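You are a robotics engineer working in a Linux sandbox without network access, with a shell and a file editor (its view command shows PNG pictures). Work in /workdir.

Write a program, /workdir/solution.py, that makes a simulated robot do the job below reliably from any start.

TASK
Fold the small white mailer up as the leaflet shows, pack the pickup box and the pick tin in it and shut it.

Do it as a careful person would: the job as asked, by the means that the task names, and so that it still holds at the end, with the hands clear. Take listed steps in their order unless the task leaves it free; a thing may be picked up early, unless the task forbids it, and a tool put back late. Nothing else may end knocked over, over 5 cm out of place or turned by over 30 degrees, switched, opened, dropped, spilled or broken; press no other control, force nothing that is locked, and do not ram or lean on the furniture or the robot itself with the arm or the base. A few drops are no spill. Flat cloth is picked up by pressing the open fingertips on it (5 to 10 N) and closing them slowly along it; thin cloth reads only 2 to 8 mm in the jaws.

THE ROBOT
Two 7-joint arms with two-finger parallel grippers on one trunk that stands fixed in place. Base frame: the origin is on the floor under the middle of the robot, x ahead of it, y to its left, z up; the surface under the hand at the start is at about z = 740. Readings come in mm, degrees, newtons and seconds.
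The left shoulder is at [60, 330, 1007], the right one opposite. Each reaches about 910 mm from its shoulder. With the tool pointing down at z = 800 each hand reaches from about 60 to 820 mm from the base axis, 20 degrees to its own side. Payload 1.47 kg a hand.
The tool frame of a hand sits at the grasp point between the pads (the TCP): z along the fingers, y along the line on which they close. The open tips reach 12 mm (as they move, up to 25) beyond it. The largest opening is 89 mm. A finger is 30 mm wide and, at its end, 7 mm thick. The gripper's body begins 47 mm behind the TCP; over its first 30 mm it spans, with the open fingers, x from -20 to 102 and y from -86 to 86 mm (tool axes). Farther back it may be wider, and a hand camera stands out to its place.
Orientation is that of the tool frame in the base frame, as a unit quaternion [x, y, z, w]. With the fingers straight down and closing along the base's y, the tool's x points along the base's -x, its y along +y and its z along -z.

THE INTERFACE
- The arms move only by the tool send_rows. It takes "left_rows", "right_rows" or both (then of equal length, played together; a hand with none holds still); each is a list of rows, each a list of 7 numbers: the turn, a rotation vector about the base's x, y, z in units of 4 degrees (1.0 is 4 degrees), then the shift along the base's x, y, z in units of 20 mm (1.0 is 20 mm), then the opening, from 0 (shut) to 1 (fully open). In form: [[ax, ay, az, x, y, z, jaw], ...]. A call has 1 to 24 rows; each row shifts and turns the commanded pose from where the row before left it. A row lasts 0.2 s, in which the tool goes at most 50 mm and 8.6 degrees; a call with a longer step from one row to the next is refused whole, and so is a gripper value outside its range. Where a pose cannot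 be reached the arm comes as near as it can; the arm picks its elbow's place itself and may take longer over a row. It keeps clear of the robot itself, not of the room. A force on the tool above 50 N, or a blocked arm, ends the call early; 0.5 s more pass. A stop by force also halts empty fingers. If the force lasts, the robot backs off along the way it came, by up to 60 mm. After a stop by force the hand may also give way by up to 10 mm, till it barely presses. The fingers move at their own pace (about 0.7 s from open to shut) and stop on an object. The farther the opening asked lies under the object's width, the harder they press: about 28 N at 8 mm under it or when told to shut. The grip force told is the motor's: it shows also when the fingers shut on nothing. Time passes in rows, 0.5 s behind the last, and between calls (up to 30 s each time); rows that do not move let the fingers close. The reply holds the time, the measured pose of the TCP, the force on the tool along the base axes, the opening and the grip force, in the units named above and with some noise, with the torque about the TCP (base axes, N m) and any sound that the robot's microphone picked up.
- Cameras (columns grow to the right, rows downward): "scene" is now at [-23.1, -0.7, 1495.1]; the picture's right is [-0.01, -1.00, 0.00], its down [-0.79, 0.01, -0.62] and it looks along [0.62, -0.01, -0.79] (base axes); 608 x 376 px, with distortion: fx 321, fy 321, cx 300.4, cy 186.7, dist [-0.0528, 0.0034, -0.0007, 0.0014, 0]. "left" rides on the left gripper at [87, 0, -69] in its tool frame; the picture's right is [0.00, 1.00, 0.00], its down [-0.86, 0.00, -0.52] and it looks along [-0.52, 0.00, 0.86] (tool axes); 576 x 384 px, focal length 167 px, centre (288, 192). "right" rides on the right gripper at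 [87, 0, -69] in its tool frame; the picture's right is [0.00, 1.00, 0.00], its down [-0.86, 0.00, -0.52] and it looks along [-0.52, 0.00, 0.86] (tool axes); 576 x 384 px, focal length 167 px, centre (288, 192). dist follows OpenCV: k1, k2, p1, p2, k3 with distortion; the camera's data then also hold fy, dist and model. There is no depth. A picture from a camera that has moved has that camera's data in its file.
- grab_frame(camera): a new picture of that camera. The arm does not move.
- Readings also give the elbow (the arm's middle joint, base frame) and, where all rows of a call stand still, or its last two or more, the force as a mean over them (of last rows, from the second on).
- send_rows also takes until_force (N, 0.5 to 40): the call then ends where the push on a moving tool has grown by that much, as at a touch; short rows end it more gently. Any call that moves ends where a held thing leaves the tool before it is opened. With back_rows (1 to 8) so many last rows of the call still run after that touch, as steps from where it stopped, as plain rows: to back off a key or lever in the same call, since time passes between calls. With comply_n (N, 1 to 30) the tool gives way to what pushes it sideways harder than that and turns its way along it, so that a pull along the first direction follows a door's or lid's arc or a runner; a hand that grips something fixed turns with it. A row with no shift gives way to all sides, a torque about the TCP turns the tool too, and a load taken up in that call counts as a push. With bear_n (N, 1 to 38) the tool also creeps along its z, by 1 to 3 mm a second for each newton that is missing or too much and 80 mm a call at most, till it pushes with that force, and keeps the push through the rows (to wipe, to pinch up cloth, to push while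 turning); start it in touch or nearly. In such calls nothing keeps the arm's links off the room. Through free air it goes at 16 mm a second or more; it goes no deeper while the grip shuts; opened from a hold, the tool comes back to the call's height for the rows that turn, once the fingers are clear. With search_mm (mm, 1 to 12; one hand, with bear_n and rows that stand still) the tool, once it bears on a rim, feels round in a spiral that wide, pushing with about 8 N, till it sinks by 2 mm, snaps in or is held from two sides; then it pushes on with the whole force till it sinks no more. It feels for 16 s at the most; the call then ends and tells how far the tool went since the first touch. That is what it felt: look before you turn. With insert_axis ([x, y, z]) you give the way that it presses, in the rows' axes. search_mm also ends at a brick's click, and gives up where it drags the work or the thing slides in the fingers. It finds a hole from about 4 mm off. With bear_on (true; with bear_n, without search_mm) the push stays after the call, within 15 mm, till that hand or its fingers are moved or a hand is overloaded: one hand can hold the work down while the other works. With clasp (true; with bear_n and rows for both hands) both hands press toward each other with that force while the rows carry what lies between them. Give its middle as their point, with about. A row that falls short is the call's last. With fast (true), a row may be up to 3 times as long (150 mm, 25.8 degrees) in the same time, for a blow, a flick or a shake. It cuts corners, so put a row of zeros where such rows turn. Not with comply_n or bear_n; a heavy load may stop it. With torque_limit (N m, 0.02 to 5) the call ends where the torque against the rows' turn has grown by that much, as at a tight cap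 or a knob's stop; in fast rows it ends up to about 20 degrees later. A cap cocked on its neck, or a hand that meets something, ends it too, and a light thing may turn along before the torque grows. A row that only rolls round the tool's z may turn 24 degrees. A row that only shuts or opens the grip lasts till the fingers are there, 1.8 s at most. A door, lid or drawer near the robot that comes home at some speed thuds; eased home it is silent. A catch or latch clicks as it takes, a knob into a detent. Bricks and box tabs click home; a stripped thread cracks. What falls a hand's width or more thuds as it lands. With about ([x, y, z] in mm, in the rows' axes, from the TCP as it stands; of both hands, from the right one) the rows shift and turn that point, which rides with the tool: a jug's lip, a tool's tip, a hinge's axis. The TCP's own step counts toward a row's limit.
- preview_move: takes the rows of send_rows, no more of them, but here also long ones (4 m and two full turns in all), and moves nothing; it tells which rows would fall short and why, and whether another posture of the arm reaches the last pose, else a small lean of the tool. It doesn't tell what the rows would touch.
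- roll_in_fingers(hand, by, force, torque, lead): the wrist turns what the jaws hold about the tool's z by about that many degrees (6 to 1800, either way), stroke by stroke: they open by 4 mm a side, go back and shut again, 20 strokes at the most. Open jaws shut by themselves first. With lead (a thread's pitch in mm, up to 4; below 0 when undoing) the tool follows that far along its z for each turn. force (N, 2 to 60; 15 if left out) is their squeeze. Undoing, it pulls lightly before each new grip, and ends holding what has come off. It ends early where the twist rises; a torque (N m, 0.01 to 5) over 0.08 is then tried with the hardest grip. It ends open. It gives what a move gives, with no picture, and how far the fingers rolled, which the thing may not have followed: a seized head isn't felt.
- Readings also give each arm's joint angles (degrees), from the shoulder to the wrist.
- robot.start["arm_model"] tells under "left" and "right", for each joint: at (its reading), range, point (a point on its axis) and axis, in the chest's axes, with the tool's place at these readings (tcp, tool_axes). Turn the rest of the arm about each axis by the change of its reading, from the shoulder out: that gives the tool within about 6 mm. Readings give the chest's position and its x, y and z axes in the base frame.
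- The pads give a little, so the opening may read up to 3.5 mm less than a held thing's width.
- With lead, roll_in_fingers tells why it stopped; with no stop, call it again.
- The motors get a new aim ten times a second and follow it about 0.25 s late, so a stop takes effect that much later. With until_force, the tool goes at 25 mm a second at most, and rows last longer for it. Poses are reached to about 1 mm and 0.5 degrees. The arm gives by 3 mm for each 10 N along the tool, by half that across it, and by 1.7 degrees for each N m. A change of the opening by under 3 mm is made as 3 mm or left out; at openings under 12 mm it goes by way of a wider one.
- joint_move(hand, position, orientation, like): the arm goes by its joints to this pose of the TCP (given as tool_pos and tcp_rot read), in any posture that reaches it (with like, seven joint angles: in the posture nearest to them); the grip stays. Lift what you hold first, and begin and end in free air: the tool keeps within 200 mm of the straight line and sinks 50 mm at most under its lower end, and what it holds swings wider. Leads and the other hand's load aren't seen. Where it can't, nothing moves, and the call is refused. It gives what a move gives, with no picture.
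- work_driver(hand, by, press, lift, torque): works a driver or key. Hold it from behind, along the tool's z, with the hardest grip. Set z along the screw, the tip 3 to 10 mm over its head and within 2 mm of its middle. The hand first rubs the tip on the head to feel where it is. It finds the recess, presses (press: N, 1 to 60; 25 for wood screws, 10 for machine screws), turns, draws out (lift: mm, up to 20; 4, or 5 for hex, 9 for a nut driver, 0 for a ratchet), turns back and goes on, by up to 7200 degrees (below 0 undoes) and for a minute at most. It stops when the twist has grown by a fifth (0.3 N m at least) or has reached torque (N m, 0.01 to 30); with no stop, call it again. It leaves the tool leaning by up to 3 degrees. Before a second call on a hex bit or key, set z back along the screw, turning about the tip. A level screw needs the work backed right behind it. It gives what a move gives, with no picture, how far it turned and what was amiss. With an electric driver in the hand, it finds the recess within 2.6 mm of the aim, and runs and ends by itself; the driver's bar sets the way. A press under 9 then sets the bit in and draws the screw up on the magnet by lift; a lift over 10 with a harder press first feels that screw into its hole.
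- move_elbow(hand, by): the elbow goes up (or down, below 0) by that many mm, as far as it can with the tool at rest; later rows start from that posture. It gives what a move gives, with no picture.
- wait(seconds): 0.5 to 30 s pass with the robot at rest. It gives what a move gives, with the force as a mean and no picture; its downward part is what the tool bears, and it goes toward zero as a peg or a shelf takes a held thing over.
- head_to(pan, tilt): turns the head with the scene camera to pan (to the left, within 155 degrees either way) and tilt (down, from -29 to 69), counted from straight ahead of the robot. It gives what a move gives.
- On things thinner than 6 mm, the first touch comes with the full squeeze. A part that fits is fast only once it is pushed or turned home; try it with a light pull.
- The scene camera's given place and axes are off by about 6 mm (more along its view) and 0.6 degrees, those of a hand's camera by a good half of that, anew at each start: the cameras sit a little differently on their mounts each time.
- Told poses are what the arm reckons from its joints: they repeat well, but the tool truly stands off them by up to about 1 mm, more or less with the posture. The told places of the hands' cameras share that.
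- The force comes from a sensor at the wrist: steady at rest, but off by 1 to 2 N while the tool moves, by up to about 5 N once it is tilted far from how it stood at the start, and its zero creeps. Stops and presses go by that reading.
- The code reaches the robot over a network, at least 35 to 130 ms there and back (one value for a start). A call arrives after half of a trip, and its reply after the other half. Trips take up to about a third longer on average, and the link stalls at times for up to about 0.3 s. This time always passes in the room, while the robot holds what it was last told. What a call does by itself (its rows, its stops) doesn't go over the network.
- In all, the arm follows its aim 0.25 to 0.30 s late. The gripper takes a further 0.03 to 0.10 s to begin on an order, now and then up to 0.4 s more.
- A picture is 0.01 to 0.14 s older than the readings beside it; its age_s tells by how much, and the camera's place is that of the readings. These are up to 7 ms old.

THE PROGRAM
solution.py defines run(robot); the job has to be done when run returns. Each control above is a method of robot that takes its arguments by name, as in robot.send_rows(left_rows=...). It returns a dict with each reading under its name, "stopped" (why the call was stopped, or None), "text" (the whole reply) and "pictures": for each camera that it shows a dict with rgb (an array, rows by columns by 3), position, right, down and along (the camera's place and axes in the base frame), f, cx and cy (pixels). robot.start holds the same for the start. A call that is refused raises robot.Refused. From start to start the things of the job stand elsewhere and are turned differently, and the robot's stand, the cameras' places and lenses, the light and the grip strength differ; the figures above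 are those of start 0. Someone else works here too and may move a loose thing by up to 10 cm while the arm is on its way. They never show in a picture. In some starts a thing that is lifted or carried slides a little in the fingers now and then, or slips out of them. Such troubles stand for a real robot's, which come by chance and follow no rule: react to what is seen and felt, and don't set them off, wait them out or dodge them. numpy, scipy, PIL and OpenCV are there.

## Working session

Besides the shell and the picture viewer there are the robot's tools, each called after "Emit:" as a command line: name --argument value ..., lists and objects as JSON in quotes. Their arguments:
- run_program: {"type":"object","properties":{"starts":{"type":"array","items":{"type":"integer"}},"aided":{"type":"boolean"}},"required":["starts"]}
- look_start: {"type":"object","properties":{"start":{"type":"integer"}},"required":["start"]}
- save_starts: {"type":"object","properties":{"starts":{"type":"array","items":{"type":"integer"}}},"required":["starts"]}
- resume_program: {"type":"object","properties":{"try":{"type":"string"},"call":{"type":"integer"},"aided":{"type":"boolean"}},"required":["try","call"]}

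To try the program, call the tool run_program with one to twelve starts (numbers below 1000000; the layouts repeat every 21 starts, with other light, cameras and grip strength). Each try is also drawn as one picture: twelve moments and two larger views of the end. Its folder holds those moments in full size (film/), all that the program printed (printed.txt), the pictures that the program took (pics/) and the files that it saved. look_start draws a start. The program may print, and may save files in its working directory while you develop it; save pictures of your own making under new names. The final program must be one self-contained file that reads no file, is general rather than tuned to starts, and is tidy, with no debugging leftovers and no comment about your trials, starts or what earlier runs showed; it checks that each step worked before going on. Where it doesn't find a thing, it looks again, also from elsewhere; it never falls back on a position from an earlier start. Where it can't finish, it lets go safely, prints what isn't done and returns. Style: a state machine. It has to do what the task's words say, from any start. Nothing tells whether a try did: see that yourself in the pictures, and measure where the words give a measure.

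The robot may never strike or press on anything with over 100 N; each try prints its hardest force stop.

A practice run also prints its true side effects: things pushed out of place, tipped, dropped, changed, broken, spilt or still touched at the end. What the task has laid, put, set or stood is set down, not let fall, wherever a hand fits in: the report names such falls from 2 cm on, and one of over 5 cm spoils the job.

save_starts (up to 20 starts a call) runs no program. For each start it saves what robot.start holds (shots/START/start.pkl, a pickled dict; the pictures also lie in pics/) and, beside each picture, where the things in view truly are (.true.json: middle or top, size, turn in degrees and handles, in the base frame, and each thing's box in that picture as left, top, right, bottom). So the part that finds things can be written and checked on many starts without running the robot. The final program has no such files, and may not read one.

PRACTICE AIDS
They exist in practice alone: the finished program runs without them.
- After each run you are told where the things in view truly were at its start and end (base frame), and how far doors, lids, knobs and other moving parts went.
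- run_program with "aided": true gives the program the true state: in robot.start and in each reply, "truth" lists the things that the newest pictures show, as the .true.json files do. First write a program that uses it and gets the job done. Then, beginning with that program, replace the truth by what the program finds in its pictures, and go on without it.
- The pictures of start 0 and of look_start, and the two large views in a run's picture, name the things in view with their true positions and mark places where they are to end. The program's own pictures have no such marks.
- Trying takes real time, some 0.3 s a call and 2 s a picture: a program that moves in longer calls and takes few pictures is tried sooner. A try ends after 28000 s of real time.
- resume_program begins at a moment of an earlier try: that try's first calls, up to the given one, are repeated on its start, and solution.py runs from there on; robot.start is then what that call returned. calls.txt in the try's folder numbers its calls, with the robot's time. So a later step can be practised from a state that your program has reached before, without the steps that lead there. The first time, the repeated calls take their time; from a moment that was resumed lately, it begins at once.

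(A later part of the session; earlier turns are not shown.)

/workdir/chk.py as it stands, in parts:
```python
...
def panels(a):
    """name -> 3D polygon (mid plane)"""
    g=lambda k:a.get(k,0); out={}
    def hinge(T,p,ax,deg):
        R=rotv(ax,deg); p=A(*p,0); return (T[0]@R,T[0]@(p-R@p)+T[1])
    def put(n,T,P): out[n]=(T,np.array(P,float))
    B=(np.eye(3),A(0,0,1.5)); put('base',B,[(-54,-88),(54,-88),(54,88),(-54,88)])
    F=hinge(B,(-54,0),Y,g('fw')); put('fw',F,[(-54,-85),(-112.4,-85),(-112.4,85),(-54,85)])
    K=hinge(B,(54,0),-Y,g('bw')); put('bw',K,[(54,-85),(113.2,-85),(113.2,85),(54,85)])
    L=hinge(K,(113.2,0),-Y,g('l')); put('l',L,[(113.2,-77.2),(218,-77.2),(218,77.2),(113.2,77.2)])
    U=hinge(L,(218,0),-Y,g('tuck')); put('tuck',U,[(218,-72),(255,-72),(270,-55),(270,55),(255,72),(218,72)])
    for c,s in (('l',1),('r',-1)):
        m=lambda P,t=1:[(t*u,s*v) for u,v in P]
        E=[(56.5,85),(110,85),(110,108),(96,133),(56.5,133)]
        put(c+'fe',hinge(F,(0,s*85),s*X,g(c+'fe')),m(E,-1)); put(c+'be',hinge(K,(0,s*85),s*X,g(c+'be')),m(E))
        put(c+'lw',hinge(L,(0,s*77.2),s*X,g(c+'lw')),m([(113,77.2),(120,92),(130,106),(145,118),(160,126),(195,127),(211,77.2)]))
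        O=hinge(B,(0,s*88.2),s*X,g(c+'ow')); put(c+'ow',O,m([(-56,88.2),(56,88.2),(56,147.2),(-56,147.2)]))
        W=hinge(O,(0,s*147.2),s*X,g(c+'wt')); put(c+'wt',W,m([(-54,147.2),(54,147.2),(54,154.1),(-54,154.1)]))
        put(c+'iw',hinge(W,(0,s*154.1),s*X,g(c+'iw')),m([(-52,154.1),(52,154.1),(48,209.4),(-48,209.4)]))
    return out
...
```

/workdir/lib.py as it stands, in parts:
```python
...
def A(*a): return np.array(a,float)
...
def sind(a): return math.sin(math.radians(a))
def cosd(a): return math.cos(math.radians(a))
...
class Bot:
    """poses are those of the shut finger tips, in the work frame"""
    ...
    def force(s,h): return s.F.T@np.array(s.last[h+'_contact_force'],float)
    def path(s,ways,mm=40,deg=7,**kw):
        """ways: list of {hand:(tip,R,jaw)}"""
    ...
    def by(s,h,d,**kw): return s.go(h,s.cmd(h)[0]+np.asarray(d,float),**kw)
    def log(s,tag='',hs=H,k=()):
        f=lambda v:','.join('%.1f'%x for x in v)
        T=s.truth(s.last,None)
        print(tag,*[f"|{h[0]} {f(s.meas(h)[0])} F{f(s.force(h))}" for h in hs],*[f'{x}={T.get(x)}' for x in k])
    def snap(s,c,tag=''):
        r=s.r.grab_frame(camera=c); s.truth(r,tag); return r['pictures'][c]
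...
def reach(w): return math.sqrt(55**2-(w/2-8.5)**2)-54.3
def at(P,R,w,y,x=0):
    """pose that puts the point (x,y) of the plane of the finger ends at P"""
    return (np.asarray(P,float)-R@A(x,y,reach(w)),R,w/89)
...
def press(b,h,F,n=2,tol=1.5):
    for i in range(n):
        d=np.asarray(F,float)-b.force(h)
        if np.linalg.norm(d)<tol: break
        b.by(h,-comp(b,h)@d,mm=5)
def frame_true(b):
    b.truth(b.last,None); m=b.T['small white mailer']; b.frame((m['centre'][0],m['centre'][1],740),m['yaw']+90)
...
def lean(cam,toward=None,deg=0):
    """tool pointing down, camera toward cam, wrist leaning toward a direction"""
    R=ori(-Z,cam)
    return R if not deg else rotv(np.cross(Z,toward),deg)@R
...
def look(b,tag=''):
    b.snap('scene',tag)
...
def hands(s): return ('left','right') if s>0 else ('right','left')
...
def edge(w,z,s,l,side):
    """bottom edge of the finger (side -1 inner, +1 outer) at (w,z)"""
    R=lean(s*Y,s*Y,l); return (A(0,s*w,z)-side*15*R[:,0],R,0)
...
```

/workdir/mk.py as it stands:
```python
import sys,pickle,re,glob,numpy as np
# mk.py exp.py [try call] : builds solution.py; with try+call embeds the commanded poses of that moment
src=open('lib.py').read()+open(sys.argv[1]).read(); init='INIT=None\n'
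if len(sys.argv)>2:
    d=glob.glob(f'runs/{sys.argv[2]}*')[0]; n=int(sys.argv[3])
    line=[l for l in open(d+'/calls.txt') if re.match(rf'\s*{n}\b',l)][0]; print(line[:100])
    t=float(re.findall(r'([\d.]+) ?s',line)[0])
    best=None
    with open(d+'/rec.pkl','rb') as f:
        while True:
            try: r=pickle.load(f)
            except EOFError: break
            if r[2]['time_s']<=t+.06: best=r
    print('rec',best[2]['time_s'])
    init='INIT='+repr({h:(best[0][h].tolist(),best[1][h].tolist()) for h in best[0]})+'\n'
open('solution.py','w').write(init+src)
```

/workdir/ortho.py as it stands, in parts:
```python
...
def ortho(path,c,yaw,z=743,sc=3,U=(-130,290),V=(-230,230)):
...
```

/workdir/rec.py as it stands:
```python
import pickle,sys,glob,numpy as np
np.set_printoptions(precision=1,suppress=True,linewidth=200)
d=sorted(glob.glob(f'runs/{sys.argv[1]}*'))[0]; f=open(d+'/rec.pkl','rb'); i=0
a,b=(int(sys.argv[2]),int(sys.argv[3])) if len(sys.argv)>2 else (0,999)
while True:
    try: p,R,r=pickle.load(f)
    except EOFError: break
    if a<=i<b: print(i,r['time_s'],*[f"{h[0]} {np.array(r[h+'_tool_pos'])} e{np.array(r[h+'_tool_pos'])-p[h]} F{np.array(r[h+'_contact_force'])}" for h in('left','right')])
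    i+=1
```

```bash
cd /workdir && cat >> lib.py <<'E'
def brace(b,s):
    """the hand of side s draws the two ears there together, which sets both end walls upright"""
    h=hands(s)[0]; R=lean(s*Y); K=('fw','bw',h[0]+'fe',h[0]+'be')
    P=lambda z,w:(at(A(0,s*86,z),R,w,0))
    b.path([{h:((0,s*35,40),)},{h:((0,s*55,78),R)},{h:P(74,88)},{h:P(68,88)},{h:P(54,88),'mm':5}]); b.log('touch',[h],K)
    b.path([{h:P(z,w)} for z,w in ((53,80),(52,72),(51,64),(50,56),(49,50))]+[{h:P(49,50),'n':2}]); b.log('drawn',[h],K+('M',)); print(b.last[h+'_width'],b.last[h+'_grip_force'])
def raise_side(b,s):
    h=hands(s)[0]; c=h[0]; K=(c+'ow',c+'wt',c+'iw'); K2=K+('fw','bw')
    E=lambda w,z,l,sd,mm=15:{h:edge(w,z,s,l,sd),'mm':mm}
    b.path([E(225,60,0,-1,40),E(219,8,0,-1,40)]); F0=b.force(h)
    b.path([E(219,-1.5,0,-1,4),E(204,-1.5,0,-1,4)]); b.log('push',[h],K)
    b.path([E(204,10,0,-1,3),E(203,21,0,-1,4)]); b.log('lift',[h],K)
    b.path([E(199,22,34,-1),E(190,22,34,-1,6)]); b.log('tilt',[h],K)
    arc=lambda t,l,r=85:E(88.2+r*cosd(t),1.5+r*sind(t),l,-1)
    b.path([arc(15,34),arc(30,34)]); b.log('30',[h],K)
    b.path([arc(45,34),arc(60,34)]); b.log('60',[h],K)
    b.path([arc(75,32),arc(90,28,88),arc(102,22,92),E(56,89,16,-1)]); b.log('45',[h],K2)
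    b.path([E(42,80,8,-1)]); b.log('70',[h],K2+('M',))
def roll(b,s):
    h=hands(s)[0]; c=h[0]; K=(c+'ow',c+'wt',c+'iw'); K2=K+('fw','bw')
    R=lean(-X); Q=lambda w,z,o:(A(0,s*(w+o/2),z+reach(o)),R,o/89)
    b.path([{h:edge(33,68,s,0,-1),'mm':10}]); b.log('flat',[h],K2)
    b.path([{h:((0,s*46,66),R,0)}],deg=20); b.log('turned',[h],K2)
    b.path([{h:Q(49,66,o)} for o in (15,30,45,60)]+[{h:Q(49,66,60),'n':2}]); b.log('open',[h],K2)
    b.path([{h:Q(50,55,60),'mm':8},{h:Q(53,44,60),'mm':8}]); b.log('120',[h],K2)
    b.path([{h:Q(59,34,55),'mm':8},{h:Q(66,27,40),'mm':8}]); b.log('150',[h],K2)
    for o in (30,20,12,0):
        b.path([{h:(A(0,s*84.8,22),R,o/89),'n':2}]); b.log(f'o{o}',[h],K2); print(b.last[h+'_width'],b.last[h+'_grip_force'])
    b.path([{h:(None,None,.45)},{h:((0,s*80,100),)}]); b.snap(h,None); b.log('free',[h],K2+('M',))
E
cat > e1.py <<'E'
def run(robot):
    b=Bot(robot); frame_true(b)
    press(b,'right',(0,0,24))
    raise_side(b,1); b.snap('left',None)
    brace(b,-1); frame_true(b)
    roll(b,1); look(b)
E
python3 mk.py e1.py 030 75
```

```text
75 160.2 s grab_frame

rec 160.1
```

Emit:
resume_program --try "030_start16" --call 75 --aided true

```text
start 16: the program ran to its end; ended at 202 s after 26 calls; force stops 0; side effects: pk box right front ear is still touched; pk box right back ear is still touched; picture: runs/033_start16/film.png
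truly, at the start (base frame, mm): small white mailer middle [471.0, -55.0, 741.0], turned -97.0 degrees; pickup box middle [539.0, 278.0, 749.0], turned -98.0 degrees; small white mailer inside top [475.0, -56.0, 743.0], turned -97.0 degrees; pick tin middle [532.0, -305.0, 748.0], turned 9.0 degrees; small white mailer left inner wall middle [494.0, 127.0, 741.0], turned to 0.0 degrees (shut 90.0, open 0.0); small white mailer left wall top middle [490.0, 95.0, 741.0], turned to 0.0 degrees (shut 90.0, open 0.0); small white mailer left front ear middle [403.0, 63.0, 741.0], turned to -0.0 degrees (shut 90.0, open 0.0); small white mailer left outer wall middle [486.0, 62.0, 741.0], turned to -0.0 degrees (shut 90.0, open 0.0); small white mailer right inner wall middle [449.0, -237.0, 741.0], turned to 0.0 degrees (shut 90.0, open 0.0); small white mailer right wall top middle [453.0, -205.0, 741.0], turned to 0.0 degrees (shut 90.0, open 0.0); small white mailer right outer wall middle [457.0, -172.0, 741.0], turned to -0.0 degrees (shut 90.0, open 0.0); small white mailer right front ear middle [376.0, -153.0, 741.0], turned to -0.0 degrees (shut 90.0, open 0.0); small white mailer left back ear middle [566.0, 43.0, 741.0], turned to 0.0 degrees (shut 90.0, open 0.0); small white mailer right back ear middle [539.0, -173.0, 741.0], turned to 0.0 degrees (shut 90.0, open 0.0); small white mailer front wall middle [389.0, -45.0, 741.0], turned to 0.0 degrees (shut 90.0, open 0.0); small white mailer left lid wing middle [648.0, 22.0, 741.0], turned to 0.0 degrees (shut 90.0, open 0.0)
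truly, at the end (base frame, mm): small white mailer middle [482.0, -10.0, 742.0], turned -90.0 degrees; pickup box middle [539.0, 278.0, 749.0], turned -98.0 degrees; small white mailer inside top [486.0, -10.0, 743.0], turned -90.0 degrees; pick tin middle [532.0, -305.0, 748.0], turned 9.0 degrees; small white mailer right back ear middle [516.0, -99.0, 772.0], turned to 81.0 degrees (shut 90.0, open 0.0); small white mailer right front ear middle [452.0, -98.0, 769.0], turned to 83.1 degrees (shut 90.0, open 0.0); small white mailer left wall top middle [482.0, 77.0, 803.0], turned to 58.6 degrees (shut 90.0, open 0.0); small white mailer right outer wall middle [481.0, -128.0, 742.0], turned to 0.8 degrees (shut 90.0, open 0.0); small white mailer left inner wall middle [482.0, 61.0, 778.0], turned to 96.6 degrees (shut 90.0, open 0.0); small white mailer left outer wall middle [482.0, 79.0, 771.0], turned to 88.6 degrees (shut 90.0, open 0.0); small white mailer right lid wing middle [572.0, -109.0, 844.0], turned to 0.0 degrees (shut 90.0, open 0.0); small white mailer left lid wing middle [572.0, 88.0, 844.0], turned to 0.0 degrees (shut 90.0, open 0.0); small white mailer left back ear middle [516.0, 75.0, 773.0], turned to 89.2 degrees (shut 90.0, open 0.0); small white mailer right wall top middle [481.0, -161.0, 742.0], turned to 0.5 degrees (shut 90.0, open 0.0); small white mailer front wall middle [429.0, -10.0, 771.0], turned to 91.6 degrees (shut 90.0, open 0.0); small white mailer back wall middle [539.0, -10.0, 771.0], turned to 83.1 degrees (shut 90.0, open 0.0)
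truly, parts that move: small white mailer left inner wall turns from 90 (shut) to 0 (open) degrees: 0 at the start, 0 to 121.2 on the way, 96.6 at the end; small white mailer left wall top turns from 90 (shut) to 0 (open) degrees: 0 at the start, 0 to 86.1 on the way, 58.6 at the end; small white mailer left front ear turns from 90 (shut) to 0 (open) degrees: -0 at the start, -0 to 114.4 on the way, 89.4 at the end; small white mailer left outer wall turns from 90 (shut) to 0 (open) degrees: -0 at the start, -0 to 93.5 on the way, 88.6 at the end; small white mailer right inner wall turns from 90 (shut) to 0 (open) degrees: 0 at the start, 0 to 0 on the way, 0 at the end; small white mailer right wall top turns from 90 (shut) to 0 (open) degrees: 0 at the start, 0 to 0.6 on the way, 0.5 at the end; small white mailer right outer wall turns from 90 (shut) to 0 (open) degrees: -0 at the start, -0 to 0.8 on the way, 0.8 at the end; small white mailer right front ear turns from 90 (shut) to 0 (open) degrees: -0 at the start, -0 to 83.1 on the way, 83.1 at the end
push |l 0.6,225.8,0.4 F-0.3,10.6,6.7 low=0.0 lwt=0.0 liw=0.0
lift |l -0.0,222.1,20.7 F0.0,6.2,1.0 low=2.6 lwt=7.3 liw=7.0
tilt |l -0.2,203.0,14.1 F-0.5,1.9,-0.9 low=11.9 lwt=7.7 liw=6.8
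30 |l -0.4,174.6,35.2 F-0.6,1.0,-1.3 low=28.2 lwt=10.6 liw=9.6
60 |l -0.2,143.9,67.2 F-0.8,1.3,-1.5 low=56.7 lwt=6.1 liw=4.9
45 |l 0.2,71.3,85.8 F-0.8,2.9,0.4 low=93.5 lwt=29.9 liw=13.0 fw=80.9 bw=68.5
70 |l -0.3,57.6,78.5 F-1.1,0.8,1.7 low=92.4 lwt=53.2 liw=12.5 fw=80.9 bw=68.3 M=480,-9,741/0/0
touch |r 0.4,-86.3,46.6 F0.2,-1.2,6.8 fw=87.0 bw=None rfe=81.3 rbe=81.7
   >> stopped in row 6 (right hand): the held thing left the tool; the commanded pose is now the measured one
drawn |r 0.0,-85.0,54.0 F-5.1,-2.1,16.0 fw=92.6 bw=None rfe=81.5 rbe=80.3 M=481,-11,741/0/0
51.2 5.4
flat |l -0.6,48.4,68.8 F-1.2,0.2,2.2 low=90.0 lwt=70.5 liw=14.8 fw=92.6 bw=83.1
turned |l 0.1,45.8,67.0 F0.1,0.0,1.3 low=87.5 lwt=79.8 liw=8.3 fw=92.6 bw=83.2
open |l -0.1,79.0,62.9 F0.5,-0.9,2.3 low=80.1 lwt=86.1 liw=9.6 fw=92.6 bw=None
120 |l 0.1,82.1,42.5 F-0.1,-0.5,4.8 low=81.9 lwt=57.0 liw=67.0 fw=91.8 bw=None
150 |l -0.2,86.1,27.0 F0.3,-1.3,1.9 low=88.3 lwt=46.3 liw=108.8 fw=91.6 bw=83.7
o30 |l 0.3,84.8,22.5 F0.0,-0.9,1.1 low=89.1 lwt=52.1 liw=110.8 fw=91.6 bw=83.6
29.9 0.7
o20 |l -0.1,84.3,22.2 F-0.4,-1.8,-0.4 low=89.7 lwt=53.8 liw=115.3 fw=91.5 bw=83.2
20.3 1.4
o12 |l -0.2,85.0,22.2 F0.4,-1.9,-0.8 low=90.4 lwt=55.9 liw=120.7 fw=91.5 bw=83.2
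12.0 1.5
o0 |l 0.5,85.7,21.8 F-1.2,0.6,0.3 low=90.5 lwt=58.3 liw=121.2 fw=91.5 bw=83.2
9.1 28.0
free |l -0.2,80.6,100.5 F0.2,-0.1,0.1 low=88.7 lwt=58.6 liw=97.2 fw=91.6 bw=None M=482,-10,742/0/0
   T  M=482,-10,742/0/0 bw=83.1 fw=91.6 lbe=89.2 liw=96.7 low=88.6 lwt=58.6 rbe=81.0 rfe=83.1 row=0.8
```

```bash
cd /workdir && cat >> lib.py <<'E'
def brace(b,s):
    """the hand of side s draws the two ears there together, which sets both end walls upright"""
    h=hands(s)[0]; R=lean(s*Y); K=('fw','bw',h[0]+'fe',h[0]+'be')
    P=lambda u,z,w:(at(A(u,s*86,z),R,w,0))
    b.path([{h:((0,s*35,40),)},{h:((0,s*55,78),R)},{h:P(3,74,88)},{h:P(3,68,88)},{h:P(2,52,88),'mm':5}]); b.log('touch',[h],K)
    b.path([{h:P(u,z,w)} for u,z,w in ((1,50,80),(0,48,72),(-1,47,64),(-2,46,56),(-3,45,50),(-4,44,44))]+[{h:P(-4,44,44),'n':2}]); b.log('drawn',[h],K+('M',)); print(b.last[h+'_width'],b.last[h+'_grip_force'])
def raise_side(b,s):
    h=hands(s)[0]; c=h[0]; K=(c+'ow',c+'wt',c+'iw'); K2=K+('fw','bw')
    E=lambda w,z,l,sd,mm=15:{h:edge(w,z,s,l,sd),'mm':mm}
    b.path([E(225,60,0,-1,40),E(219,8,0,-1,40)]); F0=b.force(h)
    b.path([E(219,-1.5,0,-1,4),E(205,-1.5,0,-1,4)]); b.log('push',[h],K)
    b.path([E(205,10,0,-1,3),E(204,21,0,-1,4)]); b.log('lift',[h],K)
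    arc=lambda t,l,r=85:E(88.2+r*cosd(t),1.5+r*sind(t),l,-1)
    b.path([E(199,22,34,-1),E(190,22,34,-1,6),arc(15,34),arc(30,34),arc(45,34),arc(60,34),arc(75,30),arc(90,20,88),arc(100,10,92),E(62,93,0,-1)]); b.log('45',[h],K2)
    b.path([{h:((0,s*69,93),lean(-X),0)}],deg=20)
    b.path([{h:jaws(s,69,93,69+o,0)} for o in (12,25,38,50)]+[{h:jaws(s,52,82,102,0),'mm':10}]); b.log('70',[h],K2+('M',))
def jaws(s,w,z,w2,l):
    """the inner pad's end at (w,z), the outer pad's end at w2, leaning outward by l"""
    R=lean(-X,s*Y,l); o=(w2-w)/cosd(l)
    return (A(0,s*(w+w2)/2,z-o/2*sind(l))-reach(o)*R[:,2],R,o/89)
def roll(b,s):
    h=hands(s)[0]; c=h[0]; K=(c+'ow',c+'wt',c+'iw'); K2=K+('fw','bw',c+'fe',c+'be')
    J=lambda *a:{h:jaws(s,*a),'mm':8}
    b.path([J(45,72,98,5),J(43,64,94,15),J(43,60,90,20)]); b.log('flat',[h],K2)
    b.path([J(45,46,90,17)]); b.log('110',[h],K2)
    b.path([J(51,35,90,13)]); b.log('130',[h],K2)
    b.path([J(61,27,90,9)]); b.log('150',[h],K2)
    b.path([J(72,22,90,4)]); b.log('170',[h],K2)
    b.path([J(77,18,90,0)]); b.log('176',[h],K2); print(b.last[h+'_width'],b.last[h+'_grip_force'])
    b.path([{h:(None,None,0),'n':2}]); b.log('shut',[h],K2); print(b.last[h+'_width'],b.last[h+'_grip_force'])
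    b.by(h,(0,0,-10),mm=4); b.log('down',[h],K2)
    b.path([{h:(None,None,.45)},{h:((0,s*80,100),)}]); b.snap(h,None); b.log('free',[h],K2+('M',))
E
cat > e1.py <<'E'
def run(robot):
    b=Bot(robot); frame_true(b)
    press(b,'right',(0,0,24))
    raise_side(b,1); b.snap('left',None)
    brace(b,-1); frame_true(b)
    roll(b,1)
    b.path([{'right':((0,-86,75),)},{'right':((0,-120,120),None,0)}]); look(b)
E
python3 mk.py e1.py 030 75
```

```text
75 160.2 s grab_frame

rec 160.1
```

Emit:
resume_program --try "030_start16" --call 75 --aided true

```text
start 16: the program ran to its end; ended at 197 s after 23 calls; force stops 0; side effects: none; picture: runs/034_start16/film.png
truly, at the start (base frame, mm): small white mailer middle [471.0, -55.0, 741.0], turned -97.0 degrees; pickup box middle [539.0, 278.0, 749.0], turned -98.0 degrees; small white mailer inside top [475.0, -56.0, 743.0], turned -97.0 degrees; pick tin middle [532.0, -305.0, 748.0], turned 9.0 degrees; small white mailer left inner wall middle [494.0, 127.0, 741.0], turned to 0.0 degrees (shut 90.0, open 0.0); small white mailer left wall top middle [490.0, 95.0, 741.0], turned to 0.0 degrees (shut 90.0, open 0.0); small white mailer left front ear middle [403.0, 63.0, 741.0], turned to -0.0 degrees (shut 90.0, open 0.0); small white mailer left outer wall middle [486.0, 62.0, 741.0], turned to -0.0 degrees (shut 90.0, open 0.0); small white mailer right inner wall middle [449.0, -237.0, 741.0], turned to 0.0 degrees (shut 90.0, open 0.0); small white mailer right wall top middle [453.0, -205.0, 741.0], turned to 0.0 degrees (shut 90.0, open 0.0); small white mailer right outer wall middle [457.0, -172.0, 741.0], turned to -0.0 degrees (shut 90.0, open 0.0); small white mailer right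 front ear middle [376.0, -153.0, 741.0], turned to -0.0 degrees (shut 90.0, open 0.0); small white mailer left back ear middle [566.0, 43.0, 741.0], turned to 0.0 degrees (shut 90.0, open 0.0); small white mailer right back ear middle [539.0, -173.0, 741.0], turned to 0.0 degrees (shut 90.0, open 0.0); small white mailer front wall middle [389.0, -45.0, 741.0], turned to 0.0 degrees (shut 90.0, open 0.0); small white mailer left lid wing middle [648.0, 22.0, 741.0], turned to 0.0 degrees (shut 90.0, open 0.0)
truly, at the end (base frame, mm): small white mailer middle [480.0, -10.0, 741.0], turned -90.0 degrees; pickup box middle [539.0, 278.0, 749.0], turned -98.0 degrees; small white mailer inside top [484.0, -10.0, 743.0], turned -90.0 degrees; pick tin middle [532.0, -305.0, 748.0], turned 9.0 degrees; small white mailer left inner wall middle [480.0, 88.0, 807.0], turned to 62.0 degrees (shut 90.0, open 0.0); small white mailer left front ear middle [449.0, 76.0, 770.0], turned to 85.7 degrees (shut 90.0, open 0.0); small white mailer left outer wall middle [480.0, 96.0, 765.0], turned to 51.6 degrees (shut 90.0, open 0.0); small white mailer left lid wing middle [583.0, 88.0, 839.0], turned to 0.0 degrees (shut 90.0, open 0.0); small white mailer right lid wing middle [582.0, -109.0, 839.0], turned to 0.0 degrees (shut 90.0, open 0.0); small white mailer right back ear middle [518.0, -101.0, 774.0], turned to 76.7 degrees (shut 90.0, open 0.0); small white mailer right front ear middle [448.0, -101.0, 770.0], turned to 75.5 degrees (shut 90.0, open 0.0); small white mailer lid middle [582.0, -11.0, 839.0], turned to -26.7 degrees (shut 90.0, open 0.0); small white mailer front wall middle [425.0, -10.0, 771.0], turned to 89.0 degrees (shut 90.0, open 0.0); small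 white mailer back wall middle [541.0, -11.0, 770.0], turned to 76.2 degrees (shut 90.0, open 0.0); small white mailer right outer wall middle [479.0, -128.0, 742.0], turned to 0.7 degrees (shut 90.0, open 0.0); small white mailer right wall top middle [479.0, -161.0, 742.0], turned to 0.5 degrees (shut 90.0, open 0.0)
truly, parts that move: small white mailer left inner wall turns from 90 (shut) to 0 (open) degrees: 0 at the start, 0 to 111.4 on the way, 62 at the end; small white mailer left wall top turns from 90 (shut) to 0 (open) degrees: 0 at the start, 0 to 77.7 on the way, 41.5 at the end; small white mailer left front ear turns from 90 (shut) to 0 (open) degrees: -0 at the start, -0 to 111.8 on the way, 85.7 at the end; small white mailer left outer wall turns from 90 (shut) to 0 (open) degrees: -0 at the start, -0 to 93.3 on the way, 51.6 at the end; small white mailer right inner wall turns from 90 (shut) to 0 (open) degrees: 0 at the start, 0 to 0 on the way, 0 at the end; small white mailer right wall top turns from 90 (shut) to 0 (open) degrees: 0 at the start, 0 to 0.6 on the way, 0.5 at the end; small white mailer right outer wall turns from 90 (shut) to 0 (open) degrees: -0 at the start, -0 to 0.9 on the way, 0.7 at the end; small white mailer right front ear turns from 90 (shut) to 0 (open) degrees: -0 at the start, -0 to 80.7 on the way, 75.5 at the end
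push |l 0.8,225.8,0.4 F-0.1,9.5,6.3 low=0.0 lwt=0.0 liw=0.0
lift |l -0.4,222.8,20.9 F0.3,5.3,0.8 low=3.8 lwt=6.2 liw=5.8
45 |l 0.2,78.8,93.6 F-0.6,2.5,1.0 low=93.3 lwt=19.9 liw=12.3 fw=80.9 bw=68.6
70 |l -0.2,78.2,80.7 F0.7,1.6,1.7 low=92.7 lwt=42.9 liw=12.3 fw=80.7 bw=68.6 M=480,-8,741/0/0
touch |r 3.3,-86.6,44.0 F0.4,-0.9,6.4 fw=None bw=80.7 rfe=80.7 rbe=79.9
drawn |r -2.6,-86.0,47.9 F0.8,-0.2,6.6 fw=92.5 bw=None rfe=80.4 rbe=80.6 M=480,-11,741/0/0
45.5 0.6
flat |l 0.6,66.6,51.3 F-0.9,1.3,3.0 low=90.2 lwt=67.4 liw=26.5 fw=None bw=92.2 lfe=89.7 lbe=89.7
110 |l -0.2,67.9,38.4 F-0.2,0.2,1.5 low=89.9 lwt=69.0 liw=47.1 fw=91.4 bw=91.4 lfe=89.5 lbe=89.5
130 |l -0.1,70.5,29.9 F-0.6,-0.2,1.9 low=89.7 lwt=70.5 liw=62.5 fw=91.4 bw=91.4 lfe=89.5 lbe=89.5
150 |l 0.9,76.7,25.6 F-0.1,2.3,1.5 low=87.9 lwt=77.7 liw=74.4 fw=91.4 bw=91.4 lfe=89.4 lbe=89.4
170 |l 0.9,80.9,23.1 F-0.1,0.1,3.0 low=88.9 lwt=75.3 liw=91.1 fw=None bw=91.4 lfe=89.4 lbe=89.4
176 |l 0.7,82.3,21.9 F-2.3,-0.2,8.5 low=89.2 lwt=74.3 liw=97.2 fw=None bw=91.3 lfe=89.5 lbe=89.5
15.6 8.7
shut |l 0.9,84.4,21.5 F-2.3,1.4,7.5 low=90.0 lwt=68.7 liw=111.4 fw=None bw=91.4 lfe=89.6 lbe=89.6
9.1 23.7
down |l 1.1,84.4,21.4 F-9.1,3.7,27.6 low=90.0 lwt=68.7 liw=111.3 fw=None bw=91.4 lfe=89.6 lbe=89.6
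free |l 0.4,80.7,99.8 F0.0,0.0,0.2 low=51.7 lwt=41.5 liw=62.1 fw=92.1 bw=None lfe=88.1 lbe=88.1 M=480,-10,742/0/0
   T  M=480,-10,741/0/0 bw=76.2 fw=89.0 l=-26.7 lbe=77.6 lfe=85.7 liw=62.0 low=51.6 rbe=76.7 rfe=75.5 row=0.7
```

```bash
cd /workdir && cat ortho.py | head -40; ls runs/034_start16/pics runs/033_start16/pics; python3 - <<'E'
import cv2,numpy as np,glob
fs=sorted(glob.glob('runs/034_start16/pics/*left.png'))[-2:]+sorted(glob.glob('runs/033_start16/pics/*left.png'))[-1:]
print(fs)
ims=[cv2.resize(cv2.imread(f)[100:384,120:456],None,fx=2,fy=2,interpolation=cv2.INTER_CUBIC) for f in fs]
cv2.imwrite('v/a.png',np.hstack(ims))
E
```

```text
import cv2,json,numpy as np
def ortho(path,c,yaw,z=743,sc=3,U=(-130,290),V=(-230,230)):
    im=cv2.imread(path+'.png'); p=json.load(open(path+'.json'))
    u,v=np.meshgrid(np.arange(U[1],U[0],-1/sc),np.arange(V[1],V[0],-1/sc),indexing='ij')
    a=np.radians(yaw); P=np.stack([c[0]+u*np.cos(a)-v*np.sin(a),c[1]+u*np.sin(a)+v*np.cos(a),0*u+z],-1)-p['position']
    d=P@p['along']; x=P@p['right']/d*p['f']+p['cx']-.5; y=P@p['down']/d*p['f']+p['cy']-.5
    o=cv2.remap(im,x.astype('f4'),y.astype('f4'),cv2.INTER_CUBIC)
    for k in range(-300,300,20):
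        cv2.putText(o,str(k),(int((V[1]-k)*sc)-10,12),0,.35,(255,0,0)); cv2.putText(o,str(k),(0,int((U[1]-k)*sc)+4),0,.35,(255,0,0))
        for l in range(-300,300,20): cv2.circle(o,(int((V[1]-k)*sc),int((U[1]-l)*sc)),1,(0,0,255))
    return o
if __name__=='__main__':
    cv2.imwrite('v/a.png',ortho('runs/003_start0/pics/013_right',(568,-66),-4))
runs/033_start16/pics:
108_scene.json
108_scene.png
120_left.json
120_left.png
137_left.json
137_left.png
138_scene.json
138_scene.png

runs/034_start16/pics:
108_scene.json
108_scene.png
118_left.json
118_left.png
132_left.json
132_left.png
134_scene.json
134_scene.png
['runs/034_start16/pics/118_left.png', 'runs/034_start16/pics/132_left.png', 'runs/033_start16/pics/137_left.png']
```

View /workdir/v/a.png

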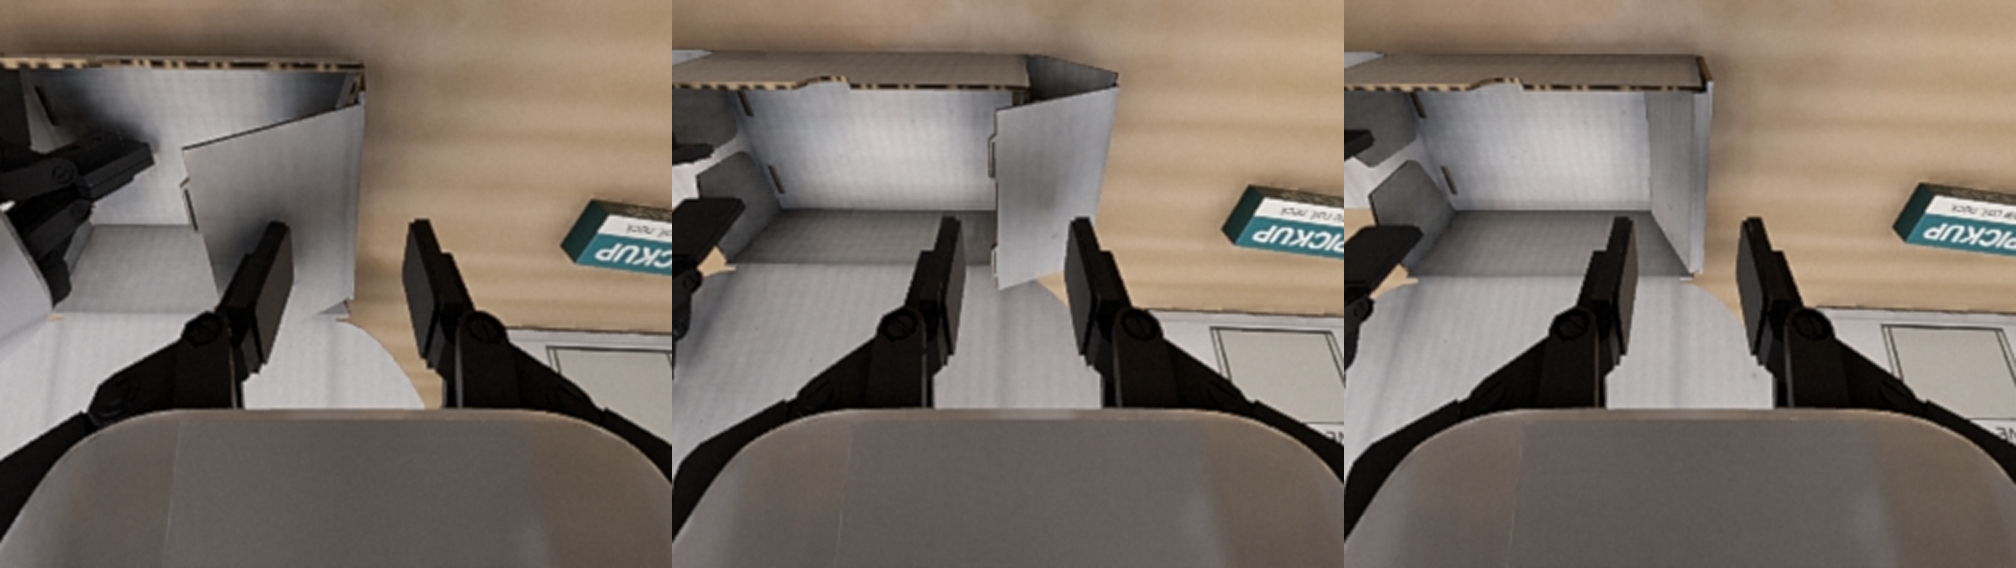

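```bash
cd /workdir && ls runs/003_start0/pics/*.png runs/004_start20/pics/*.png runs/005_start20/pics/*.png | tr '\n' ' '; python3 - <<'E'
import cv2,numpy as np
from ortho import ortho
a=ortho('runs/003_start0/pics/013_right',(568,-66),-4,sc=7,U=(-75,75),V=(-222,-70))
b=ortho('runs/003_start0/pics/013_right',(568,-66),-4,sc=7,U=(-75,75),V=(70,222))
cv2.imwrite('v/a.png',np.hstack([b,a]))
E
```

```text
runs/003_start0/pics/000_left.png runs/003_start0/pics/000_right.png runs/003_start0/pics/000_scene.png runs/003_start0/pics/002_left.png runs/003_start0/pics/004_left.png runs/003_start0/pics/007_left.png runs/003_start0/pics/009_left.png runs/003_start0/pics/013_right.png runs/003_start0/pics/015_right.png runs/003_start0/pics/017_right.png runs/003_start0/pics/019_right.png runs/003_start0/pics/022_scene.png runs/004_start20/pics/000_left.png runs/004_start20/pics/000_right.png runs/004_start20/pics/000_scene.png runs/004_start20/pics/017_right.png runs/004_start20/pics/018_left.png runs/004_start20/pics/019_scene.png runs/005_start20/pics/000_left.png runs/005_start20/pics/000_right.png runs/005_start20/pics/000_scene.png runs/005_start20/pics/019_right.png runs/005_start20/pics/020_left.png runs/005_start20/pics/021_scene.png 
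```

View /workdir/v/a.png

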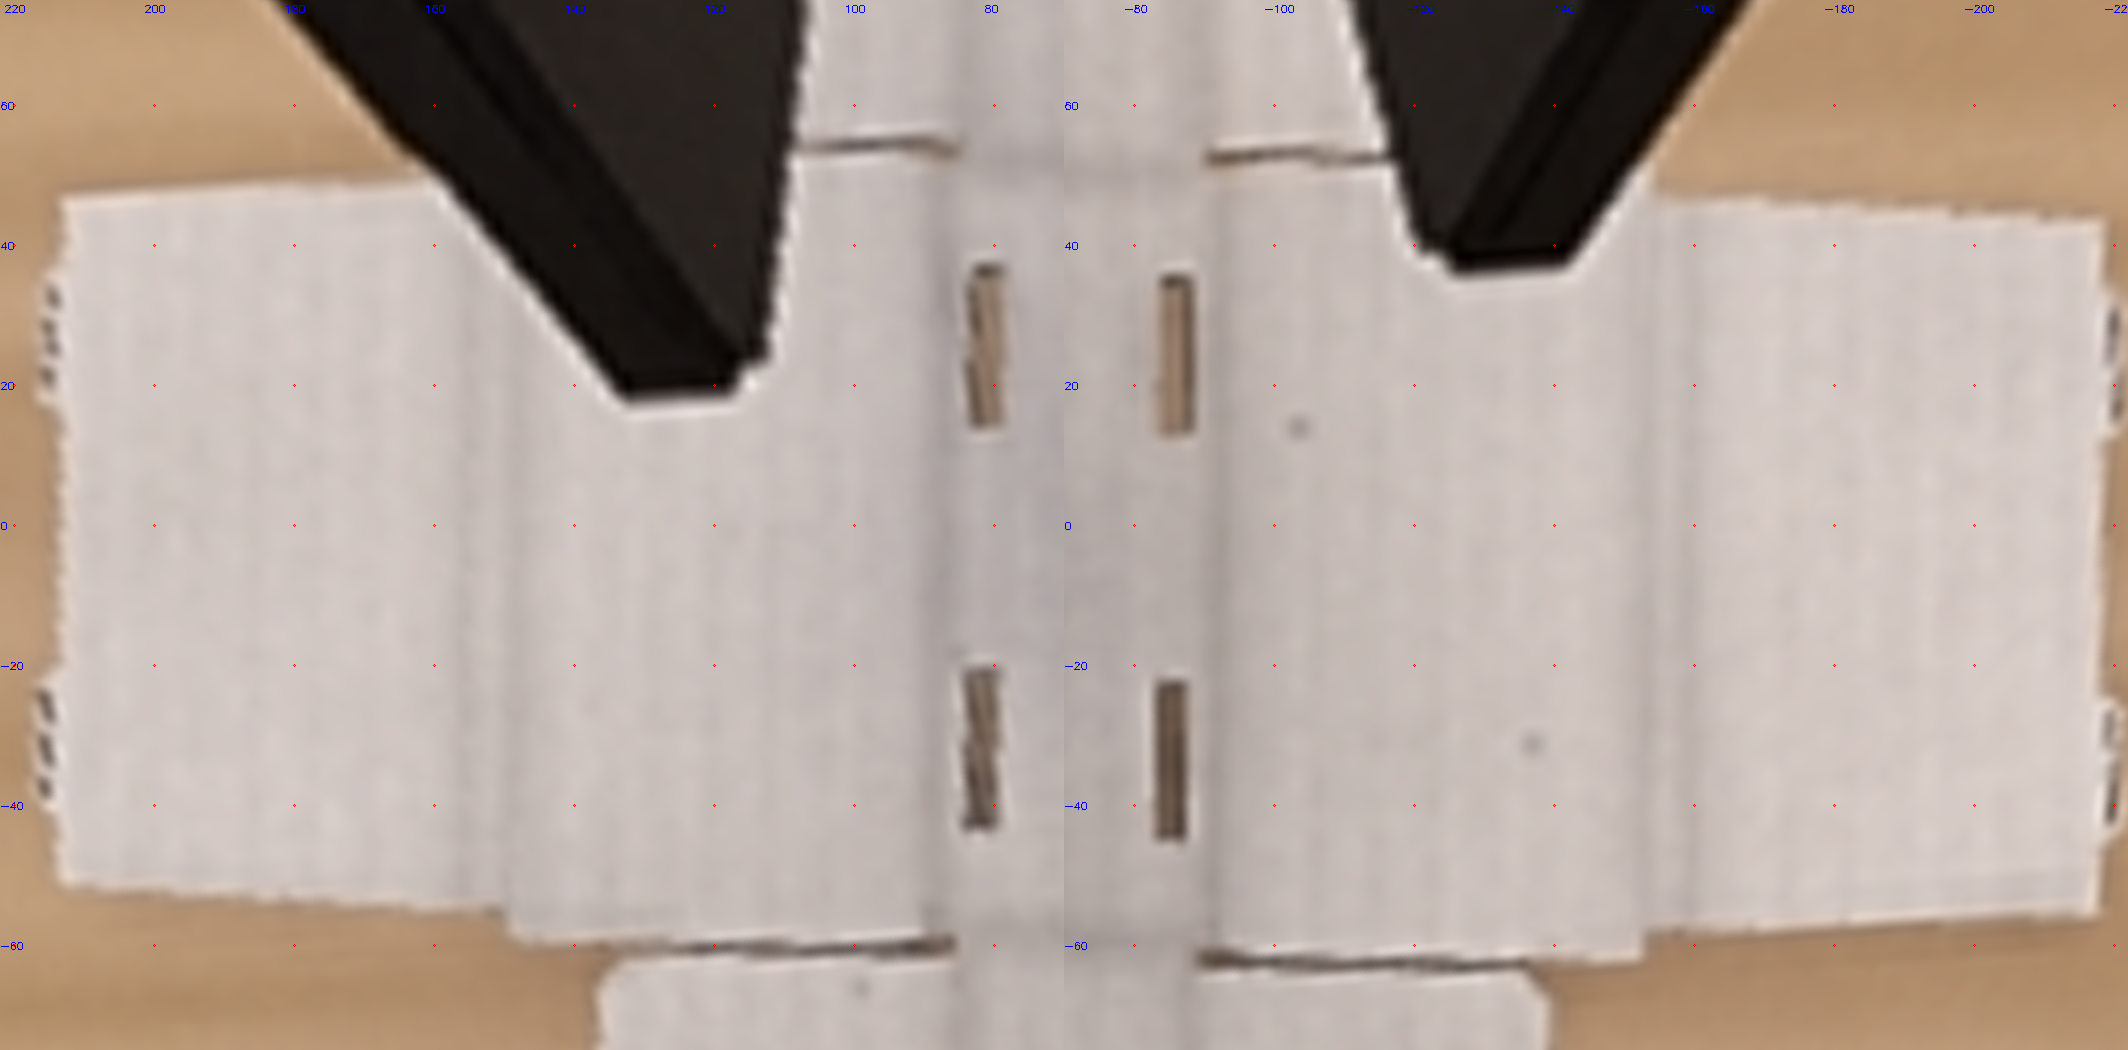

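```bash
cd /workdir && sed -i 's/(-54,147.2),(54,147.2),(54,154.1),(-54,154.1)/(-52,147.2),(52,147.2),(52,154.1),(-52,154.1)/' chk.py && tail -17 runs/034_start16/calls.txt | head -8 && python3 rec.py 034 6 10 && cat > e1.py <<'E'
def run(robot):
    b=Bot(robot); frame_true(b); b.j['right']=44/89; b.j['left']=50/89
    b.path([{'right':(None,None,51/89),'n':2}]); b.log('eased',k=('fw','bw','M')); print(b.last['right_width'])
    roll(b,1)
    b.path([{'right':((0,-86,75),)},{'right':((0,-120,120),None,0)}]); look(b)
E

```

```text
82 174.7 s send_rows
83 176.7 s send_rows
84 176.8 s grab_frame
85 180.2 s send_rows
86 182.4 s send_rows
87 184.3 s send_rows
88 185.5 s send_rows
89 186.6 s send_rows
6 174.7 l [481.3  62.9 858.1] e[0.3 0.9 1.1] F[-0.1  1.6  0.8] r [474.6 -55.9 770.2] e[ 5.9  1.2 14. ] F[ 1.7  0.5 21.3]
7 176.7 l [480.8  71.2 844.7] e[-0.2  1.2  0.5] F[0.7 1.6 1.7] r [474.6 -55.9 770.2] e[ 5.9  1.2 14. ] F[ 1.3 -0.1 21.8]
8 180.2 l [480.8  71.1 844.4] e[-0.2  1.1  0.2] F[0.6 1.5 1.5] r [484.1 -93.5 808. ] e[ 1.1 -0.5  4.3] F[ 0.4 -0.9  6.4]
9 182.4 l [480.7  71.1 844.4] e[-0.3  1.1  0.2] F[-0.1  1.5  1.9] r [478.3 -92.8 811.9] e[1.3 0.2 4.9] F[ 0.8 -0.2  6.6]
```

```bash
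cd /workdir && python3 mk.py e1.py 034 87
```

```text
87 184.3 s send_rows

rec 184.3
```

Emit:
resume_program --try "034_start16" --call 86 --aided true

```text
start 16: the program ran to its end; ended at 206 s after 14 calls; force stops 0; side effects: none; picture: runs/035_start16/film.png
truly, at the start (base frame, mm): small white mailer middle [471.0, -55.0, 741.0], turned -97.0 degrees; pickup box middle [539.0, 278.0, 749.0], turned -98.0 degrees; small white mailer inside top [475.0, -56.0, 743.0], turned -97.0 degrees; pick tin middle [532.0, -305.0, 748.0], turned 9.0 degrees; small white mailer left inner wall middle [494.0, 127.0, 741.0], turned to 0.0 degrees (shut 90.0, open 0.0); small white mailer left wall top middle [490.0, 95.0, 741.0], turned to 0.0 degrees (shut 90.0, open 0.0); small white mailer left front ear middle [403.0, 63.0, 741.0], turned to -0.0 degrees (shut 90.0, open 0.0); small white mailer left outer wall middle [486.0, 62.0, 741.0], turned to -0.0 degrees (shut 90.0, open 0.0); small white mailer right inner wall middle [449.0, -237.0, 741.0], turned to 0.0 degrees (shut 90.0, open 0.0); small white mailer right wall top middle [453.0, -205.0, 741.0], turned to 0.0 degrees (shut 90.0, open 0.0); small white mailer right outer wall middle [457.0, -172.0, 741.0], turned to -0.0 degrees (shut 90.0, open 0.0); small white mailer right front ear middle [376.0, -153.0, 741.0], turned to -0.0 degrees (shut 90.0, open 0.0); small white mailer left back ear middle [566.0, 43.0, 741.0], turned to 0.0 degrees (shut 90.0, open 0.0); small white mailer right back ear middle [539.0, -173.0, 741.0], turned to 0.0 degrees (shut 90.0, open 0.0); small white mailer front wall middle [389.0, -45.0, 741.0], turned to 0.0 degrees (shut 90.0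, open 0.0); small white mailer left lid wing middle [648.0, 22.0, 741.0], turned to 0.0 degrees (shut 90.0, open 0.0)
truly, at the end (base frame, mm): small white mailer middle [481.0, -9.0, 741.0], turned -90.0 degrees; pickup box middle [539.0, 278.0, 749.0], turned -98.0 degrees; small white mailer inside top [485.0, -9.0, 743.0], turned -90.0 degrees; pick tin middle [532.0, -305.0, 748.0], turned 9.0 degrees; small white mailer left inner wall middle [481.0, 90.0, 811.0], turned to 35.1 degrees (shut 90.0, open 0.0); small white mailer left wall top middle [482.0, 115.0, 791.0], turned to 57.8 degrees (shut 90.0, open 0.0); small white mailer left front ear middle [450.0, 78.0, 770.0], turned to 85.7 degrees (shut 90.0, open 0.0); small white mailer left outer wall middle [481.0, 98.0, 765.0], turned to 51.6 degrees (shut 90.0, open 0.0); small white mailer left lid wing middle [584.0, 89.0, 839.0], turned to 0.0 degrees (shut 90.0, open 0.0); small white mailer right lid wing middle [582.0, -108.0, 839.0], turned to 0.0 degrees (shut 90.0, open 0.0); small white mailer right back ear middle [518.0, -99.0, 774.0], turned to 78.5 degrees (shut 90.0, open 0.0); small white mailer right front ear middle [449.0, -98.0, 770.0], turned to 77.8 degrees (shut 90.0, open 0.0); small white mailer lid middle [583.0, -10.0, 839.0], turned to -26.8 degrees (shut 90.0, open 0.0); small white mailer front wall middle [426.0, -8.0, 771.0], turned to 89.0 degrees (shut 90.0, open 0.0); small white mailer back wall middle [542.0, -9.0, 770.0], turned to 76.2 degrees (shut 90.0, open 0.0); small white mailer right outer wall middle [480.0, -127.0, 742.0], turned to 0.8 degrees (shut 90.0, open 0.0)
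truly, parts that move: small white mailer left inner wall turns from 90 (shut) to 0 (open) degrees: 0 at the start, 0 to 61.8 on the way, 35.1 at the end; small white mailer left wall top turns from 90 (shut) to 0 (open) degrees: 0 at the start, 0 to 99 on the way, 57.8 at the end; small white mailer left front ear turns from 90 (shut) to 0 (open) degrees: -0 at the start, -0 to 111.8 on the way, 85.7 at the end; small white mailer left outer wall turns from 90 (shut) to 0 (open) degrees: -0 at the start, -0 to 93.3 on the way, 51.6 at the end; small white mailer right inner wall turns from 90 (shut) to 0 (open) degrees: 0 at the start, 0 to 0 on the way, 0 at the end; small white mailer right wall top turns from 90 (shut) to 0 (open) degrees: 0 at the start, 0 to 0.6 on the way, 0.5 at the end; small white mailer right outer wall turns from 90 (shut) to 0 (open) degrees: -0 at the start, -0 to 1 on the way, 0.8 at the end; small white mailer right front ear turns from 90 (shut) to 0 (open) degrees: -0 at the start, -0 to 83.2 on the way, 77.8 at the end
eased |l 0.7,81.7,80.4 F-0.1,1.4,1.8 |r -0.4,-82.4,50.4 F0.2,-0.9,4.0 fw=87.5 bw=None M=480,-11,741/0/0
52.5
   SHORT left 34.6
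flat |l 1.3,81.4,80.6 F-0.2,1.1,1.4 low=90.4 lwt=53.3 liw=9.6 fw=87.2 bw=None lfe=90.0 lbe=90.0
110 |l 0.2,67.1,37.6 F-0.1,-0.2,2.0 low=90.3 lwt=98.8 liw=12.8 fw=87.2 bw=86.5 lfe=89.8 lbe=89.8
   >> stopped in row 2 (left hand): the held thing left the tool; the commanded pose is now the measured one
130 |l 0.0,70.2,29.8 F0.4,-1.7,1.3 low=90.3 lwt=99.0 liw=30.4 fw=89.7 bw=86.5 lfe=89.8 lbe=89.9
150 |l 0.2,75.7,25.6 F-0.1,-1.1,1.8 low=90.3 lwt=99.0 liw=49.4 fw=90.6 bw=87.0 lfe=89.8 lbe=89.8
170 |l 0.3,79.1,25.7 F-2.5,-3.1,8.1 low=89.8 lwt=98.8 liw=60.4 fw=91.0 bw=88.3 lfe=89.5 lbe=89.5
176 |l 0.3,79.6,26.0 F-4.6,-4.1,13.9 low=89.4 lwt=98.7 liw=61.1 fw=91.1 bw=88.6 lfe=89.5 lbe=89.4
21.6 26.4
shut |l 0.4,79.7,26.0 F-4.7,-3.8,13.9 low=89.2 lwt=98.7 liw=61.3 fw=91.1 bw=88.7 lfe=89.5 lbe=89.4
21.6 25.3
down |l 0.5,79.9,26.0 F-14.9,-2.3,35.4 low=89.0 lwt=98.5 liw=61.8 fw=91.1 bw=88.9 lfe=89.4 lbe=89.4
free |l 0.6,80.7,100.2 F-0.4,0.0,0.3 low=51.8 lwt=57.8 liw=35.1 fw=91.4 bw=None lfe=87.7 lbe=87.5 M=481,-9,742/0/0
   T  M=481,-9,741/0/0 bw=76.2 fw=89.0 l=-26.8 lbe=77.6 lfe=85.7 liw=35.1 low=51.6 lwt=57.8 rbe=78.5 rfe=77.8
```

```bash
cd /workdir && cat >> lib.py <<'E'
def roll(b,s):
    h=hands(s)[0]; c=h[0]; K=(c+'ow',c+'wt',c+'iw'); K2=K+('fw','bw')
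    J=lambda *a:{h:jaws(s,*a),'mm':8}; W=lambda:print('      ',b.last[h+'_width'],b.last[h+'_grip_force'])
    b.path([J(45,72,98,5),J(43,64,94,15),J(43,60,90,20),J(45,46,90,17)]); b.log('110',[h],K2)
    b.path([J(51,35,90,13),J(60,26,90,7)]); b.log('150',[h],K2)
    b.path([J(66,25,90,3)]); b.log('160',[h],K2); W()
    b.path([J(72,28,90,0)]); b.log('170',[h],K2); W()
    b.path([J(77,29,90,0)]); b.log('176',[h],K2); W()
    b.path([{h:(None,None,0),'n':2}]); b.log('shut',[h],K2); W()
    b.by(h,(0,0,-10),mm=4); b.log('down',[h],K2); W()
    b.path([{h:((0,s*84,25),None,.3),'n':2},{h:((0,s*80,100),)}]); b.snap(h,None); b.log('free',[h],K2+('M',))
E
python3 mk.py e1.py 034 86
```

```text
86 182.4 s send_rows

rec 182.4
```

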